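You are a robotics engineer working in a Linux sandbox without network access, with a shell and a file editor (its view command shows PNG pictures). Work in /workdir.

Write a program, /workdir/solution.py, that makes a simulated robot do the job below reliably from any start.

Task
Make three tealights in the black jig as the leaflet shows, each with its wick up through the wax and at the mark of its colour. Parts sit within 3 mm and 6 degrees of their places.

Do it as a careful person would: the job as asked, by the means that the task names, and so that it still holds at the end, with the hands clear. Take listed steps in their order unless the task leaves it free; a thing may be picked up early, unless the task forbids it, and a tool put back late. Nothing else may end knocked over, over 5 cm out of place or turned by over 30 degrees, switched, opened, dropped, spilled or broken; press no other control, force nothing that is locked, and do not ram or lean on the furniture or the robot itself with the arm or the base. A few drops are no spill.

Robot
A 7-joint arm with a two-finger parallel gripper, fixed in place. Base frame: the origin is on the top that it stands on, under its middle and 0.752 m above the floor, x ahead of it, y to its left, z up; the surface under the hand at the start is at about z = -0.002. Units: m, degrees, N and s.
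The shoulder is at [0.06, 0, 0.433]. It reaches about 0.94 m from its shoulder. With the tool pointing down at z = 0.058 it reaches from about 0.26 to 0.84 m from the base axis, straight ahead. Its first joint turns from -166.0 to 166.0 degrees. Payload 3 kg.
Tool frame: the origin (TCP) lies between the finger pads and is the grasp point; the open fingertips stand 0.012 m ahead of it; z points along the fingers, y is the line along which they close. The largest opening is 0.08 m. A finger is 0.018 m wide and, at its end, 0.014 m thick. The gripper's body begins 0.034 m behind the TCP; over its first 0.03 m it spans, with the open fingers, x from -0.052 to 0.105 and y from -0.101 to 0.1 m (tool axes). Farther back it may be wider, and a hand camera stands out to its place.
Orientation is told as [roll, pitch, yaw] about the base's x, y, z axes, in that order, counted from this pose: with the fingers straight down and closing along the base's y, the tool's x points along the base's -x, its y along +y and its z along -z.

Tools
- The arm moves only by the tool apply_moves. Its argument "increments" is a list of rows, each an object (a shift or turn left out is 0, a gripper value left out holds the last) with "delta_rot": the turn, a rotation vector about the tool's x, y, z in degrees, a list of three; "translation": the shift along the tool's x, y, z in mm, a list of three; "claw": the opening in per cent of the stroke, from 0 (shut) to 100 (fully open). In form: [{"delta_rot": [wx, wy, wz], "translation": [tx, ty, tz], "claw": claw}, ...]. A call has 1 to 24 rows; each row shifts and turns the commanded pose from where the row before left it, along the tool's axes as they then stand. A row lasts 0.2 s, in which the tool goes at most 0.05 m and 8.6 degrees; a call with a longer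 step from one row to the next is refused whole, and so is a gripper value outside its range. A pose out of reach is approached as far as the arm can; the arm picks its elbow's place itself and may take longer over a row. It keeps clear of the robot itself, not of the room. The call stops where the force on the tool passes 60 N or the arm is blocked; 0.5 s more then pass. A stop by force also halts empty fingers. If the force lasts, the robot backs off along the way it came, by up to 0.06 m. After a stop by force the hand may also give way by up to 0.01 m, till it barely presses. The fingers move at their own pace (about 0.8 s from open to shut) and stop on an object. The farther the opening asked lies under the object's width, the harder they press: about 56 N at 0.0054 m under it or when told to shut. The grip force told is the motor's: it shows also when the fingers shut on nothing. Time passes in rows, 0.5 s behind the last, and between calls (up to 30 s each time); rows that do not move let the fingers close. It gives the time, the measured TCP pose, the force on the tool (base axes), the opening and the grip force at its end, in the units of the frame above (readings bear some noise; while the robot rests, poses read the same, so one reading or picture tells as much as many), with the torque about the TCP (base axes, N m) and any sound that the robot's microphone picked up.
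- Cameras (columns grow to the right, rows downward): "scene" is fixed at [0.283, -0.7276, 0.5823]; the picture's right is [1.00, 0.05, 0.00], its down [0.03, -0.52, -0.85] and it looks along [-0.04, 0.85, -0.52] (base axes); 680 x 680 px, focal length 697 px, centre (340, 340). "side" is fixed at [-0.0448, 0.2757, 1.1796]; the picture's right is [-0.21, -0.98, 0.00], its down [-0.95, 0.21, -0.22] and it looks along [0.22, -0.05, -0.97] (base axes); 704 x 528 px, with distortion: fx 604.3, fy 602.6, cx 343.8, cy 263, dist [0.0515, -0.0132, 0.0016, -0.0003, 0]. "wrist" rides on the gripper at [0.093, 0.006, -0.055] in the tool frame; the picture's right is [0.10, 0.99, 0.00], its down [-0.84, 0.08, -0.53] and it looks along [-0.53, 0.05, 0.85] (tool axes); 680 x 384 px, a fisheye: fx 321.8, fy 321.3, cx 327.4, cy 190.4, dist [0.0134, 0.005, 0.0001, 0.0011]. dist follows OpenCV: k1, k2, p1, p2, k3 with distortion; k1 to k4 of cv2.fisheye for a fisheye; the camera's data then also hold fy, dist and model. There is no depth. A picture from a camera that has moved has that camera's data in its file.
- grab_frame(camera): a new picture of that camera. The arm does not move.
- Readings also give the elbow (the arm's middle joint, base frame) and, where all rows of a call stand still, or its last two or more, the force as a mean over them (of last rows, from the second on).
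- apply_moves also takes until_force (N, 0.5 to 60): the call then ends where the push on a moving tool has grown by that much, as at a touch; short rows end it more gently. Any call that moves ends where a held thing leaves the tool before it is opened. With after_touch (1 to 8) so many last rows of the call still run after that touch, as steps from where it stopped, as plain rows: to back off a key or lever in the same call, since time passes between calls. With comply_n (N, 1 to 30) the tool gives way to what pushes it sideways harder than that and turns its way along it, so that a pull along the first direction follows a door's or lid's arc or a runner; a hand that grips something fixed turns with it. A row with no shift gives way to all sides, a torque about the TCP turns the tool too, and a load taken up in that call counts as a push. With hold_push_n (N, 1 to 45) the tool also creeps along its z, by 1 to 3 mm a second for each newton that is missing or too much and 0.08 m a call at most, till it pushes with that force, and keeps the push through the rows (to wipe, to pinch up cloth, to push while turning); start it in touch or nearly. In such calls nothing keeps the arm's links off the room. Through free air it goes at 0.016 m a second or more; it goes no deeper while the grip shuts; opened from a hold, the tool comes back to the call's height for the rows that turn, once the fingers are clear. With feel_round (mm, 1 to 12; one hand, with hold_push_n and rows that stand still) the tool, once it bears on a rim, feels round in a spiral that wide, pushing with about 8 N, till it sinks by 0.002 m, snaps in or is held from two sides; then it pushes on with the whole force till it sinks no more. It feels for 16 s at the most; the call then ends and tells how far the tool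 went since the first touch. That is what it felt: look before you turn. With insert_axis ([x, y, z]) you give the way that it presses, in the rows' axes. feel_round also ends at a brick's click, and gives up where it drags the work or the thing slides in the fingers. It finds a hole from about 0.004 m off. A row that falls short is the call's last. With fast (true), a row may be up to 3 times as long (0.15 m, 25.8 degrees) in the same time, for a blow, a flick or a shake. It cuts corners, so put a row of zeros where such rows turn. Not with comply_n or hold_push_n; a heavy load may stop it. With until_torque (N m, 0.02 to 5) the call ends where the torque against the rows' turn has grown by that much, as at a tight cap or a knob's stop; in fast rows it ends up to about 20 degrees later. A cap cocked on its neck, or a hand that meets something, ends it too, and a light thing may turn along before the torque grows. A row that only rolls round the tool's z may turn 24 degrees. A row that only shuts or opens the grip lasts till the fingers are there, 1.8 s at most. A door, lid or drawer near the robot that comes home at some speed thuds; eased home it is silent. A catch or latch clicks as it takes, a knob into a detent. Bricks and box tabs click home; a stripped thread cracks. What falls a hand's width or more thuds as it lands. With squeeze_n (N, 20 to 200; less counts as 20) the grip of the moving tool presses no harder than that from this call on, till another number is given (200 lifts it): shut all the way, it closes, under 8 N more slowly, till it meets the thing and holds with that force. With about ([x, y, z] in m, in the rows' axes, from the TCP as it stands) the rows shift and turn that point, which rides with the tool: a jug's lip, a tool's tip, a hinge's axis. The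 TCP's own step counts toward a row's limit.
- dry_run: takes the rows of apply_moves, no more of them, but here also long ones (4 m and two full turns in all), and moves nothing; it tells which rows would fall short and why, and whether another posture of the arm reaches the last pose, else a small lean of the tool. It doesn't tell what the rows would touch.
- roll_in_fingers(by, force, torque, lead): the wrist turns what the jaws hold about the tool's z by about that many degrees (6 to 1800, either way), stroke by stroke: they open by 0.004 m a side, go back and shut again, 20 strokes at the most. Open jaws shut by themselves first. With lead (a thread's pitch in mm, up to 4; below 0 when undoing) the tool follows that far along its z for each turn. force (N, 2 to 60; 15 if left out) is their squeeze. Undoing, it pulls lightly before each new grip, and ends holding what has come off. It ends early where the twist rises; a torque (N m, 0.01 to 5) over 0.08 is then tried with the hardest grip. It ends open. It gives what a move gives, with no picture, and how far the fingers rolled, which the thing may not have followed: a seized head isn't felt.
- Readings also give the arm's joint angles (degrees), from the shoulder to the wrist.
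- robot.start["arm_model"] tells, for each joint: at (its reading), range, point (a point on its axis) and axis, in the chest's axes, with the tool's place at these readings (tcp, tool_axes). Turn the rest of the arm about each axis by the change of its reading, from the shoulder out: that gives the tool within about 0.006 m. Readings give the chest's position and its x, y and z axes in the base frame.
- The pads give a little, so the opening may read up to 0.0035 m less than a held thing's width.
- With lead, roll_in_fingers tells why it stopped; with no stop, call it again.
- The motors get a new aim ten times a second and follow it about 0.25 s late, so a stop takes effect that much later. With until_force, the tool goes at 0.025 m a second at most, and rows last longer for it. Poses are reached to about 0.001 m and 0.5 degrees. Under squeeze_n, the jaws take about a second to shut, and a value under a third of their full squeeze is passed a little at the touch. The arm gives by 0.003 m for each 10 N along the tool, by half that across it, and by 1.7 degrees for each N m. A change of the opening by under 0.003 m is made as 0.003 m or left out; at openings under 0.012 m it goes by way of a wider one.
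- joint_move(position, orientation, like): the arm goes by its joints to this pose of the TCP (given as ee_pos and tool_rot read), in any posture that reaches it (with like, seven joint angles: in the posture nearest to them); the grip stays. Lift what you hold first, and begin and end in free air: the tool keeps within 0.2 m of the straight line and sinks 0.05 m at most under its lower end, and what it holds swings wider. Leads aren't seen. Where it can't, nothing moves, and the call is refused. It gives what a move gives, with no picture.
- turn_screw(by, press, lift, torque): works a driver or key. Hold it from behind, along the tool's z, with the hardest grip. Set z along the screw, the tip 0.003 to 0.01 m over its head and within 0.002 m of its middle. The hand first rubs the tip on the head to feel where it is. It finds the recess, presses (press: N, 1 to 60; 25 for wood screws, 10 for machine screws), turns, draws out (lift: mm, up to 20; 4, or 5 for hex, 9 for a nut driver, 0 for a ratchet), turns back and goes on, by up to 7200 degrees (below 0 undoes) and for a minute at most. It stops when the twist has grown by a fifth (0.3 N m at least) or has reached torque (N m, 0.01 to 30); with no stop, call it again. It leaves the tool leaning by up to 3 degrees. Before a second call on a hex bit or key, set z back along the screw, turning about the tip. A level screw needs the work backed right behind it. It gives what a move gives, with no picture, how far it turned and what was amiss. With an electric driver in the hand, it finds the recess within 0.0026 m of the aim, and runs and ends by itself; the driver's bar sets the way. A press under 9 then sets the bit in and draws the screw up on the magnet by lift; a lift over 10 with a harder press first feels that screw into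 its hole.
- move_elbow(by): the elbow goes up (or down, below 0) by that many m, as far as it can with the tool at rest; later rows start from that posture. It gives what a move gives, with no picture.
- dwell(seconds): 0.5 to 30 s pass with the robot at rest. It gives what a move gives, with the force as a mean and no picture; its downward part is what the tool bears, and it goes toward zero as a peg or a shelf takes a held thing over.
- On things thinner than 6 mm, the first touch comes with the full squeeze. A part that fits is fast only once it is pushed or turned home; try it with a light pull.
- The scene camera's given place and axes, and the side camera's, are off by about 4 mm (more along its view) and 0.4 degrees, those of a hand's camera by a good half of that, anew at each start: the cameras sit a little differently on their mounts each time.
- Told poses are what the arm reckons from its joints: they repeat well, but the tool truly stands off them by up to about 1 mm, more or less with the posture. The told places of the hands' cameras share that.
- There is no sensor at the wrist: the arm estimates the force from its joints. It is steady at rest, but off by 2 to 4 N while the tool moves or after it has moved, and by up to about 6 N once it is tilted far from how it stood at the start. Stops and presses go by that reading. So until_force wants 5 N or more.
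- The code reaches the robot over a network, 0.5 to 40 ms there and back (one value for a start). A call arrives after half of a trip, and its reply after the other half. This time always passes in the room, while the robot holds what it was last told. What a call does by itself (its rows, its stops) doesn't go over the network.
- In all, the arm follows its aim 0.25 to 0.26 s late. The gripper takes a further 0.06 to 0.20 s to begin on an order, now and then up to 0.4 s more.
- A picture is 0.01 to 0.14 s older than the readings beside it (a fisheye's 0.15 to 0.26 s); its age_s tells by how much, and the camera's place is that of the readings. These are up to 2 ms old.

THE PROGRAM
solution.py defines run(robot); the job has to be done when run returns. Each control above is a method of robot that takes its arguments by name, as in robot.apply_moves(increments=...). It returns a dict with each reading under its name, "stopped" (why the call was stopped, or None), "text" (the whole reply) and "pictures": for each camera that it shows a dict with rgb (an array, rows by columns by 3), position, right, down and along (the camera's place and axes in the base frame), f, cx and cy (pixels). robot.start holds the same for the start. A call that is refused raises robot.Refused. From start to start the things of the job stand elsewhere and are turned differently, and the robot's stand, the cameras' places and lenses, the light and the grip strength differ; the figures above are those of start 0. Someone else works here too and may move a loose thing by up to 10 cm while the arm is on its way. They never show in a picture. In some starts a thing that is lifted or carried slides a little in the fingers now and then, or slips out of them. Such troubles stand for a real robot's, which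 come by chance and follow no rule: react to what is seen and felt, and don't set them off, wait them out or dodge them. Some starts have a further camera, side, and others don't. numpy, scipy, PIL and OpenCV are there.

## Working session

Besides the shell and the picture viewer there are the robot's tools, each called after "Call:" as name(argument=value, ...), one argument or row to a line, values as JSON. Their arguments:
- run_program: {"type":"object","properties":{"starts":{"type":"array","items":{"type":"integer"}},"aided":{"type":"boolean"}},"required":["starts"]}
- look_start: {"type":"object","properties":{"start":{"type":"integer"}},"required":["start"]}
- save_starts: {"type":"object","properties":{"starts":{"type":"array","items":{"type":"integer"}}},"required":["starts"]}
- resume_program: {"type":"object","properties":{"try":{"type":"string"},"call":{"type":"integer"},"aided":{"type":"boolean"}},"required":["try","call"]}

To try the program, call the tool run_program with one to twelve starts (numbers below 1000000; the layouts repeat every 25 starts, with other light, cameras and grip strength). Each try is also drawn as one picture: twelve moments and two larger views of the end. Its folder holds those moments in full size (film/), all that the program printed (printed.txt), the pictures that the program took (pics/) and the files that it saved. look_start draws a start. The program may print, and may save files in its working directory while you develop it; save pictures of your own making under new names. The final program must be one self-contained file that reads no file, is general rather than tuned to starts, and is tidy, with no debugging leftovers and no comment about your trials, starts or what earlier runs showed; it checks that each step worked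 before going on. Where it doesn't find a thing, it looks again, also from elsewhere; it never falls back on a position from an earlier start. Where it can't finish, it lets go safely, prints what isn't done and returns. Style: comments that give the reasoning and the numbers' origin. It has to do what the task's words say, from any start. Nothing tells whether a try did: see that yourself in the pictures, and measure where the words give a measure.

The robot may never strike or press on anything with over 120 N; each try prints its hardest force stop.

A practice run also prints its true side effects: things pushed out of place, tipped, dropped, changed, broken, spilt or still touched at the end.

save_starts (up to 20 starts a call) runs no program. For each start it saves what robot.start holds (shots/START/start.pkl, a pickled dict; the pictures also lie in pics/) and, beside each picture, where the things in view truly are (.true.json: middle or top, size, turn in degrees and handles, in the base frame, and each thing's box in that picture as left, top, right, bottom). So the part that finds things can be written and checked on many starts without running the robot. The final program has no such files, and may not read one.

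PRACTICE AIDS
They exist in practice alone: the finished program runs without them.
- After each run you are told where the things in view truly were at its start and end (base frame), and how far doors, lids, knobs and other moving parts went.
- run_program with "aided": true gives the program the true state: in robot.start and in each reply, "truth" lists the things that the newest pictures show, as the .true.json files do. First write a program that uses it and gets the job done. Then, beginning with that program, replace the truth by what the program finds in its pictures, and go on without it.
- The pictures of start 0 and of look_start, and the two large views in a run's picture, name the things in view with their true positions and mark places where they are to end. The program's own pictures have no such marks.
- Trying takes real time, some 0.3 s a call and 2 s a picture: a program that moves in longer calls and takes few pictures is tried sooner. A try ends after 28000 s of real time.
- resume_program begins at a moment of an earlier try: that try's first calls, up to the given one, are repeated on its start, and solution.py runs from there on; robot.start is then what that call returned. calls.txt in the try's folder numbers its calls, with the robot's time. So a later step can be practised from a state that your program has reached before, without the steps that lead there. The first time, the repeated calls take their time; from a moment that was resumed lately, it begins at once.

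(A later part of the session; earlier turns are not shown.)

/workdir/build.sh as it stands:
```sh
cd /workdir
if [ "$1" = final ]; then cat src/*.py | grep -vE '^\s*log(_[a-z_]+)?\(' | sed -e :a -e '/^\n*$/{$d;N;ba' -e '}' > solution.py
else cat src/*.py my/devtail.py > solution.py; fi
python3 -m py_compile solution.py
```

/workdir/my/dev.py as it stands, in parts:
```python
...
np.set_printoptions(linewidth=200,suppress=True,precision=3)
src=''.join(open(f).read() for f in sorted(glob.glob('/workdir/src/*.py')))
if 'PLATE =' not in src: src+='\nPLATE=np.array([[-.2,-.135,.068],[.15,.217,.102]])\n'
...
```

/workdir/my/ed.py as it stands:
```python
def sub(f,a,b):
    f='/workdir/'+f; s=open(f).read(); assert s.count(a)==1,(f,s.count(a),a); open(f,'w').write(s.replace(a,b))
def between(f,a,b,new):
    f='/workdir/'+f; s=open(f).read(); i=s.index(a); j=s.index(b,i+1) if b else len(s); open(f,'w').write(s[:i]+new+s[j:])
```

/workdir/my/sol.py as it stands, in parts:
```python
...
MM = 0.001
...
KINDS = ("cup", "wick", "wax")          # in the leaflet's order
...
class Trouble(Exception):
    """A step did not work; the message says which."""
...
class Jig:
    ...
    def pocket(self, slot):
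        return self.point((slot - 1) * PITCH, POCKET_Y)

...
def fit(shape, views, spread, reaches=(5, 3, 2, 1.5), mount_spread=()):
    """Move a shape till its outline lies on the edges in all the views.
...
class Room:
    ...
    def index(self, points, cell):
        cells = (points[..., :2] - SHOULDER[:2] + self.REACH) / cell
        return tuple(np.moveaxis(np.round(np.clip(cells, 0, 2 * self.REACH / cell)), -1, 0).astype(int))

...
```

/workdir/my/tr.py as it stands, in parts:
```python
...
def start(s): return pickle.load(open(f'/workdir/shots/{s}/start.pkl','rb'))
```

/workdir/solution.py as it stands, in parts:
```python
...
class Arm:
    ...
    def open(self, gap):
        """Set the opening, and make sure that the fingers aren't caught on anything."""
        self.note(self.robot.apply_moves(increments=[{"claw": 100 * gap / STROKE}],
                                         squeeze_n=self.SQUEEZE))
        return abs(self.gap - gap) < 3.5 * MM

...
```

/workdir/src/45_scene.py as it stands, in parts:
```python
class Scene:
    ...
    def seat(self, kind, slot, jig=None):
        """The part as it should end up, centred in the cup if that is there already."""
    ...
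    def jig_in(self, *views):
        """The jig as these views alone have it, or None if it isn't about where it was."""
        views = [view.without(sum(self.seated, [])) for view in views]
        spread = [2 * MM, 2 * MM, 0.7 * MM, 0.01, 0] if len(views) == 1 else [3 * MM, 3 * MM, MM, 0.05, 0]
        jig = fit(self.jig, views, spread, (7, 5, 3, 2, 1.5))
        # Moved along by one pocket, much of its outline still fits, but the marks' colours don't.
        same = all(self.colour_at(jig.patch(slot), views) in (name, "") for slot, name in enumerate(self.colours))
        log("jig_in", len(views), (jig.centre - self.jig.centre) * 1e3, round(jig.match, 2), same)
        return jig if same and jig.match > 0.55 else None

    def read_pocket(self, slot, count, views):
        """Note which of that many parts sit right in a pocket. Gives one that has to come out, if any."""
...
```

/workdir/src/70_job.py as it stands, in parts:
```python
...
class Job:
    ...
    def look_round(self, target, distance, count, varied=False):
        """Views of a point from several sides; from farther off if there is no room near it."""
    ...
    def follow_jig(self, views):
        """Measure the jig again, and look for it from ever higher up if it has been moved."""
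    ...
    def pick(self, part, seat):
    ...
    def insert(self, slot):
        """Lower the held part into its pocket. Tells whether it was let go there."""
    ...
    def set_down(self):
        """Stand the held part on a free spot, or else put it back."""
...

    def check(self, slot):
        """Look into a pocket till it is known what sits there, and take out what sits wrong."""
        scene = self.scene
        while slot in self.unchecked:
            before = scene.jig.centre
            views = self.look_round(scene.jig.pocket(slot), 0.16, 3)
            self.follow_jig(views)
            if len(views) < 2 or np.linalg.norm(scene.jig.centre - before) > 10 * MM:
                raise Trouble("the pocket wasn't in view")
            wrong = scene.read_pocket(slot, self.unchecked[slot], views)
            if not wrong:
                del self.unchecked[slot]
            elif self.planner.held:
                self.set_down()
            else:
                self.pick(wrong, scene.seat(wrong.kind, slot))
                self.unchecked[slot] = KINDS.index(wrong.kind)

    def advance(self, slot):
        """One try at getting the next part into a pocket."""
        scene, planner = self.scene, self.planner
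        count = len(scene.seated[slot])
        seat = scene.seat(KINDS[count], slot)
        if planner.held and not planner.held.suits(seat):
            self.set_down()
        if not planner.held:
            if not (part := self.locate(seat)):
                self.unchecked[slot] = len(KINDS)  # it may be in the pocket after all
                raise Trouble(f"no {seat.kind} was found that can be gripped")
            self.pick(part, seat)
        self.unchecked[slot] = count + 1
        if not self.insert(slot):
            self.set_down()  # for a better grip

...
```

```bash
cd /workdir && python3 - <<'E'
import sys; sys.path.insert(0,'my')
from ed import *
sub('src/45_scene.py','''        jig = fit(self.jig, views, spread, (7, 5, 3, 2, 1.5))
''','''        # A wide search may settle on the jig's lower edges, and a narrow one may fall short.
        jig = max((fit(self.jig, views, spread, (7, 5, 3, 2, 1.5)[first:]) for first in range(3)),
                  key=lambda fitted: fitted.match)
''')
sub('src/45_scene.py','jig.match > 0.55 else None','jig.match > 0.6 else None')
between('src/70_job.py','    def check(','    def advance(','''    def inspect(self, slot, distance):
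        """Note what sits in a pocket. Gives a part that sits wrong, if any."""
        scene, before = self.scene, self.scene.jig.centre
        views = self.look_round(scene.jig.pocket(slot), distance, 3)
        self.follow_jig(views)
        if len(views) < 2 or np.linalg.norm(scene.jig.centre - before) > 10 * MM:
            raise Trouble("the pocket wasn't in view")
        return scene.read_pocket(slot, self.unchecked[slot], views)

    def check(self, slot):
        """Look into a pocket, and take out what sits wrong there at a second look too."""
        while wrong := self.inspect(slot, 0.16) and self.inspect(slot, 0.14):
            if self.planner.held:
                self.set_down()
            else:
                self.pick(wrong, self.scene.seat(wrong.kind, slot))
                self.unchecked[slot] = KINDS.index(wrong.kind)
        del self.unchecked[slot]

''')
E
sh build.sh; sed -n '/def advance/,/def withdraw/p' src/70_job.py
```

```text
    def advance(self, slot):
        """One try at getting the next part into a pocket."""
        scene, planner = self.scene, self.planner
        count = len(scene.seated[slot])
        seat = scene.seat(KINDS[count], slot)
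        if planner.held and not planner.held.suits(seat):
            self.set_down()
        if not planner.held:
            if not (part := self.locate(seat)):
                self.unchecked[slot] = len(KINDS)  # it may be in the pocket after all
                raise Trouble(f"no {seat.kind} was found that can be gripped")
            self.pick(part, seat)
        self.unchecked[slot] = count + 1
        if not self.insert(slot):
            self.set_down()  # for a better grip

    def work(self):
        """Fill the pockets evenly, which is the leaflet's order, and look them over at the end."""
        self.survey()
        tries, looked_over = Counter(), False
        while True:
            counts = [len(stack) for stack in self.scene.seated]
            todo = [slot for slot, count in enumerate(counts) if tries[slot, count] < self.TRIES
                    and (count < len(KINDS) or slot in self.unchecked)]
            if not todo:
                if looked_over:
                    return
                self.unchecked, looked_over = dict(enumerate(counts)), True
                continue
            slot = min(todo, key=lambda slot: (slot not in self.unchecked, counts[slot]))
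            self.planner.whim = 0.2 * max(tries[slot, counts[slot]] - 2, 0)
            tries[slot, counts[slot]] += 1
            try:
                if slot not in self.unchecked:
                    log("== advance", KINDS[counts[slot]], slot)
                    looked_over = False
                    self.advance(slot)
                self.check(slot)
            except Trouble as trouble:
                log("TROUBLE", trouble)
                print(f"Pocket {slot + 1}: {trouble}.")

    def withdraw(self):
```

```bash
cd /workdir && python3 - <<'E'
import sys; sys.path.insert(0,'my')
from ed import *
between('src/70_job.py','    def check(','    def advance(','''    def check(self, slot):
        """Look into a pocket, and take out what sits wrong, unless a second look finds it right."""
        while wrong := self.inspect(slot, 0.16):
            wrong = self.inspect(slot, 0.14) or wrong
            if len(self.scene.seated[slot]) > KINDS.index(wrong.kind):
                break
            if self.planner.held:
                self.set_down()
            else:
                self.pick(wrong, self.scene.seat(wrong.kind, slot))
                self.unchecked[slot] = KINDS.index(wrong.kind)
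        del self.unchecked[slot]

''')
E
sh build.sh final; wc -l solution.py; awk 'length>110' solution.py | wc -l;  awk 'length>100' solution.py | wc -l; python3 -m pyflakes solution.py 2>&1 | head; grep -n "log" solution.py | grep -v "np.log"; awk 'length>110 {print NR": "$0}' solution.py
```

```text
1897 solution.py
9
92
python3.13: No module named pyflakes
111:    """Red against green and yellow against blue, as log ratios, which shade leaves alone."""
550:    ground = cv2.morphologyEx(bright, cv2.MORPH_OPEN, np.ones((17, 17)))  # wider than a mark
553:    blobs = cv2.morphologyEx(blobs.astype(np.uint8), cv2.MORPH_OPEN, np.ones((5, 5)))
842:        bare = cv2.morphologyEx(np.uint8(votes > 0), cv2.MORPH_OPEN, np.ones((5, 5)))
396:             ring = circle(self.foot + 1.5 * CUP_FLOOR * self.axis, axes, CUP_RING * self.scale, 20, 1, 0.4 * MM)
868:         solid = (self.tops > self.table + 35 * MM) & (ndimage.grey_dilation(self.tops, 5) > self.table + 65 * MM)
912:         """From points to the robot's stand or the clutter (shrunk by leeway), less what those are unsure by."""
1037:         same = all(self.colour_at(jig.patch(slot), views) in (name, "") for slot, name in enumerate(self.colours))
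1279:         room = self.clearance(centres, hand[:, 3], [s for s in self.scene.shapes() if s is not ignore], leeway)
1294:                    + 1.0 * alike(axes, pose.axes, 25 * DEG) * (np.linalg.norm(tcp - pose.tcp, axis=1) < 30 * MM)
1334:         cost = (4 * np.abs(np.cos(30 * DEG) + sights[:, 2]) + 0.2 * np.abs(yaw) + tightness(self.room.distance(on_sight).min(0))
1414:         yaw, lean, along = lattice(np.arange(24) * 15 * DEG, leans, [0] if part.standing else [-0.15, 0, 0.15]).T
1625:                 scene.move_jig(Jig(np.array([*rough.centre[:2], scene.jig.centre[2]]), rough.yaw, scene.jig.scale))
```

```bash
cd /workdir && cp solution.py /tmp/before_tidy.py && cat > my/wrap.py <<'E'
"""wrap code lines over LIM inside brackets"""
import glob,io,tokenize,re
LIM=100
def once(text,skip):
    lines=text.split('\n')
    toks=list(tokenize.generate_tokens(io.StringIO(text).readline))
    for n,l in enumerate(lines,1):
        if len(l)<=LIM or l in skip or re.match(r'\s*log',l): continue
        stack=[];c=[]
        for i,t in enumerate(toks):
            if t.start[0]>n: break
            if t.start[0]==n and stack and toks[i-1].end[0]==n and t.type not in (tokenize.COMMENT,tokenize.NL):
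                p=toks[i-1]; w=None
                if t.string=='for' : w=0
                elif t.string in('if','else','or','and'): w=.3
                elif p.string==',' : w=.5
                elif t.string in('+','-','&','|','*','/','@') and l[t.end[1]]==' ': w=.7 if t.string in '+-&|' else .9
                col=stack[-1]
                if w is not None and t.start[1]-1<=LIM and col+len(l)-t.start[1]<=LIM:
                    c.append((len(stack)+w-t.start[1]/1000,t.start[1],col))
            if t.type==tokenize.OP and t.string in '([{': stack.append(t.end[1])
            if t.type==tokenize.OP and t.string in ')]}': stack.pop()
        if not c or '  #' in l: skip.add(l); print('BYHAND',n,l); continue
        _,at,col=min(c)
        lines[n-1:n]=[l[:at].rstrip(),' '*col+l[at:]]
        print('\n'.join(lines[n-1:n+1]))
        return '\n'.join(lines)
for f in sorted(glob.glob('/workdir/src/*.py')):
    t=open(f).read(); skip=set(); print('##',f)
    while (u:=once(t,skip)): t=u
    open(f.replace('/src/','/src_w/'),'w').write(t)
E
mkdir -p src_w && python3 my/wrap.py
```

```text
## /workdir/src/00_head.py
## /workdir/src/10_view.py
BYHAND 31     """A picture's brightness and two colour differences. Colour counts more, as shadows have none."""
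## /workdir/src/20_shapes.py
                circle(self.foot + TAB_HEIGHT / 2 * self.axis, axes, self.radius, 20,
                       not self.mouth),
            ring = circle(self.foot + 1.5 * CUP_FLOOR * self.axis, axes, CUP_RING * self.scale, 20,
                          1, 0.4 * MM)
        spots = lattice(np.linspace(-8, 8, 5), np.linspace(-4, 4, 3)) * MM + [(slot - 1) * PITCH,
                                                                              MARK_Y]
            np.concatenate(m) for m in zip(*(measure(k, view, reach)
                                             for k, view in enumerate(views))))
## /workdir/src/30_find.py
BYHAND 57     """Fit the jig and the camera's correction together: to the marks' middles, then to all edges."""
    spread = np.array([0.02, 0.02, 0.01, 0.1, 0.05] + [2.5 * MM, 2.5 * MM, 4 * MM]
                      + [0.25 * DEG] * 3)
        return np.concatenate([x] + [(view.project(marks) - pixels).ravel()
                                     for view, pixels in sightings])
        low, high = (np.clip((view.place[:2] + side - grid[0, 0, :2]) / cell, 0,
                             len(grid)).astype(int)
                for a in (np.abs(direction) * clarity, direction.real * clarity,
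                          direction.imag * clarity)]
    beyond = line(wick.top + 3 * MM * wick.axis, wick.top + 15 * MM * wick.axis, 6,
                  half=wick.width / 2)
BYHAND 203     The base mirrors its surroundings evenly, to 3 % of its brightness; the inside varies by over 10 %.
    spots = (cup.top if faces_top
             else cup.foot) + 0.8 * cup.radius * grid @ frame_on(cup.axis)[:, :2].T
    uneven = np.std(brightness
                    - grid @ np.linalg.lstsq(grid, brightness - brightness.mean(), rcond=None)[0])
    slid = [fit(part.varied(np.concatenate([(across * x + along * z) * MM, angle * DEG * swing])),
                [view],
            fits.append(fit(replace(seat, centre=centre, axis=tip @ UP), views,
                            2 * np.array(spread)))
    return max([fit(seat, views, spread, (2, 1.5)), *fits],
               key=lambda fitted: max(fitted.evidence, 0) * (
## /workdir/src/40_room.py
    a, b, c = (cv2.Scharr(smooth[k], -1, *order) / 32
               for k, *order in ((0, 1, 0), (1, 1, 0), (0, 0, 1)))
    ab, aa, bb, cc = (cv2.blur(np.sum(p * q, -1), (7, 7))
                      for p, q in ((a, b), (a, a), (b, b), (c, c)))
        return tuple(np.moveaxis(np.round(np.clip(cells, 0, 2 * self.REACH / cell)), -1,
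                                 0).astype(int))
            window = tuple(slice(*ends)
                           for ends in self.index(view.place + [[-0.8], [0.8]], self.FINE))
        self.tops = np.max(hit * (votes >= 2) * np.arange(self.LAYERS, dtype=np.uint8),
                           -1) * self.CELL
        solid = (self.tops > self.table
                 + 35 * MM) & (ndimage.grey_dilation(self.tops, 5) > self.table + 65 * MM)
BYHAND 105         """Work out the distances to the clutter. Known shapes are wiped: they are exact, and move."""
            self.tops[(gap < 25 * MM) & (self.tops < self.table + 75 * MM) | (gap < 50 * MM)
                      & doubtful] = 0
BYHAND 115         tops = np.where(solid, np.where(slim, peaks, self.tops), -1)  # a slim thing is as high all over
            np.minimum(above, np.minimum(level, 100)[..., None] ** 2 + (heights[k:] - height) ** 2,
                       out=above)
BYHAND 144         """From points to the robot's stand or the clutter (shrunk by leeway), less what those are unsure by."""
## /workdir/src/45_scene.py
        self.jig, self.seated = jig, [[p.carried(axes, shift) for p in stack]
                                      for stack in self.seated]
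BYHAND 52         """Most parts stand upright, and many a corner suggests a cup that is tipped at an odd angle."""
BYHAND 83             if rests and bool(part.colour) == (part.kind == "wax") and self.belief(part) > self.LIKELY:
        spread = [2 * MM, 2 * MM, 0.7 * MM, 0.01, 0] if len(views) == 1 else [3 * MM, 3 * MM, MM,
                                                                              0.05, 0]
        same = all(self.colour_at(jig.patch(slot), views) in (name, "")
                   for slot, name in enumerate(self.colours))
BYHAND 123         """Note which of that many parts sit right in a pocket. Gives one that has to come out, if any."""
            error = max(np.linalg.norm(part.centre - seat.centre) / (2.8 * MM),
                        part.tilt / (5.5 * DEG))
            there = part.match > (0.2 if kind == "wick"
                                  else 0.45) and bool(part.colour) == (kind == "wax")
            if there and len(stack) == level and part.suits(seat) and error < 1 + (level < count
                                                                                   - 1):
BYHAND 157         """Places to stand a part on: bare table, or for a wick the jig, which leaves room under the hand."""
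        free = np.min([room.distance(spots + 50 * MM * UP)]
                      + [s.distance(spots) for s in self.shapes()], 0)
## /workdir/src/50_arm.py
            turned = turned @ (np.eye(3) + np.sin(angle) * cross
                               + (1 - np.cos(angle)) * (cross @ cross))
        return turned @ self.tcp + shift, turned @ self.tool, np.stack(pivots,
                                                                       1), np.stack(spindles, 1)
        joints = np.tile(np.radians([40 * twist, 25, -25 * twist, 135, 70 * twist, 30, 0]),
                         (len(tcp), 1))
        joints[:,
               6] = middle + np.angle(np.exp(1j * (bearing(tcp) - yaw - 50 * DEG * twist - middle)))
        self.axes = Rotation.from_euler("xyz", reply["tool_rot"],
                                        degrees=True).as_matrix() @ TOOL_DOWN
        return View(self.robot.grab_frame(camera="wrist")["pictures"]["wrist"], self.mount,
                    self.gap)
                position=tcp.tolist(), orientation=angles.tolist(),
                                                       like=np.degrees(joints).tolist()))
## /workdir/src/60_plan.py
        room = self.clearance(centres, hand[:, 3],
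                              [s for s in self.scene.shapes() if s is not ignore], leeway)
                   ((0, 0), (0, 0.06), (0, -0.06), (0.08, 0.05), (0.08, -0.05), (0.16, 0),
                    (0.24, 0))]
                   + 1.0 * alike(axes, pose.axes, 25 * DEG)
                   * (np.linalg.norm(tcp - pose.tcp, axis=1) < 30 * MM)
        return self.pose(SHOULDER + radius * heading(direction) + height * UP - axes @ mount.offset,
                         axes)
BYHAND 117         """Poses that look at a point from different sides, or (varied) with the hand turned anew."""
        rays = unit(np.column_stack([np.tan(right), np.tan(down),
                                     np.ones(len(yaw))])) @ mount.axes.T
        cost = (4 * np.abs(np.cos(30 * DEG) + sights[:, 2]) + 0.2 * np.abs(yaw)
                + tightness(self.room.distance(on_sight).min(0))
                + tightness(self.hand_clearance(tcp, axes, self.arm.gap, load=self.held).min(0)
                            - 20 * MM))
            room = self.hand_clearance(tcp + share * height * UP, axes, gap, ignore,
                                       (1 - share / 2) * leeway)
BYHAND 170         """How far over its seat a part is let go. Wax has to drop: its fingers stop at the cup's rim."""
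        blind = np.linalg.norm((tcp + axes @ self.arm.mount.offset - jig.point(0, -0.05))[:, :2],
                               axis=1)
BYHAND 191         """The pose over one of the spots to stand a held part there, else to lay it there; or None."""
        which, yaw, lean = lattice(range(len(spots)), np.arange(0, 360, 30),
                                   np.arange(-55, 86, 5)).T
        tcp = spots[which.astype(int)] - axes @ held.foot * [1, 1, 0] - hull[...,
                                                                             2].min(1)[:, None] * UP
        lying = (np.abs(tilt - 95 * DEG) < 6 * DEG) & (spots[which.astype(int), 2] < self.room.table
                                                       + MM)
            if pose := self.best_descent(tcp[these], axes[these], HOVER, span(held) + SPARE,
                                         cost[these]):
BYHAND 211         """For each lean of the fingers against a part, the best pose over it to close across its axis.
        yaw, lean, along = lattice(np.arange(24) * 15 * DEG, leans, [0] if part.standing
                                   else [-0.15, 0, 0.15]).T
            pinch = part.top + np.outer(finger_reach(axes, part.axis) - GRIP_DEPTH[part.kind],
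                                        part.axis)
            pinch[:, 2] = np.maximum(pinch[:, 2],
                                     self.room.floor_under(part) + MM + finger_reach(axes, UP))
BYHAND 234         """For a lying part with no room at its sides: the pose over it to pinch its two faces, or its tab."""
            middle, length = (part.foot, TAB_HEIGHT) if part.kind == "wick" else (part.centre,
                                                                                  part.height)
            for skew in (0, -20, 20, -40, 40) if part.kind == "wick" and not part.standing else (0,
                                                                                                 ):
BYHAND 258         """The pose over a part from which to take it: for its seat if any will do, else for a spot."""
            options = [(pose, in_fingers(part, pose.tcp - HOVER * UP, pose.axes))
                       for pose in poses if pose]
                rated = [(pose.cost + after.cost, pose)
                         for pose, held in options if (after := onward(held))]
BYHAND 271         """The stops on the way to a pose: direct if that is clear, else rising. Skips the plainest ways."""
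                yield [pose
                       for pose in (raised(start, height), *hubs, raised(goal, height)) if pose]
            return np.linspace(a.joints, b.joints,
                               2 + int(np.abs((b.joints - a.joints) / step).max()))
BYHAND 327     """A part in the tool's axes, once the fingers have turned it square and pushed it to their middle."""
## /workdir/src/70_job.py
            for pose in self.planner.viewpoints(target, factor * distance, count - len(views),
                                                varied):
            if (pose
                and self.planner.hand_clearance(pose.tcp[None], pose.axes[None], 0).min() > 20 * MM
BYHAND 79             # Turning the hand tells the camera's errors from the jig's; two distances give the scale.
BYHAND 91         for tile in level_grid(SHOULDER, 0.6, 0.6).reshape(-1, 3):  # all at once takes too much memory
                scene.move_jig(Jig(np.array([*rough.centre[:2], scene.jig.centre[2]]), rough.yaw,
                                   scene.jig.scale))
BYHAND 108         """A loose part for a seat, freshly measured from close by, or None. Searches the table if need be."""
        places = places[room.may_hold_part(places)
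                        & (np.linalg.norm(places - SHOULDER, axis=1) < 0.9)
            belief = scene.belief(part) / 2 ** sum(np.linalg.norm(part.centre - p) < 30 * MM
                                                   for p in tried)
BYHAND 164         """Take the hand high over the table. Before the jig is found, it hasn't been anywhere else."""
BYHAND 169         """Whether the opening fits a part. The pads give by up to 4 mm, and by 1 to 2 mm on a wick."""
        self.planner.held, self.taken_from, self.slid = in_fingers(seen, arm.tcp,
                                                                   arm.axes), over, False
BYHAND 255         # One picture is least sure along its line of sight, so after a touch the aim varies that way.
            entry = max([mouth]
                        + [other.top[2] - seat.foot[2] for other in self.scene.seated[slot]])
        for over in (self.planner.setting_down(held, self.scene.free_spots(held.kind)),
                     self.taken_from):
                   for colour, stack in zip(scene.colours, scene.seated)
                   for kind in KINDS[len(stack):]]
        print("Not done: " + ", ".join(missing) + "." if missing
              else "All three tealights are made.")
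```

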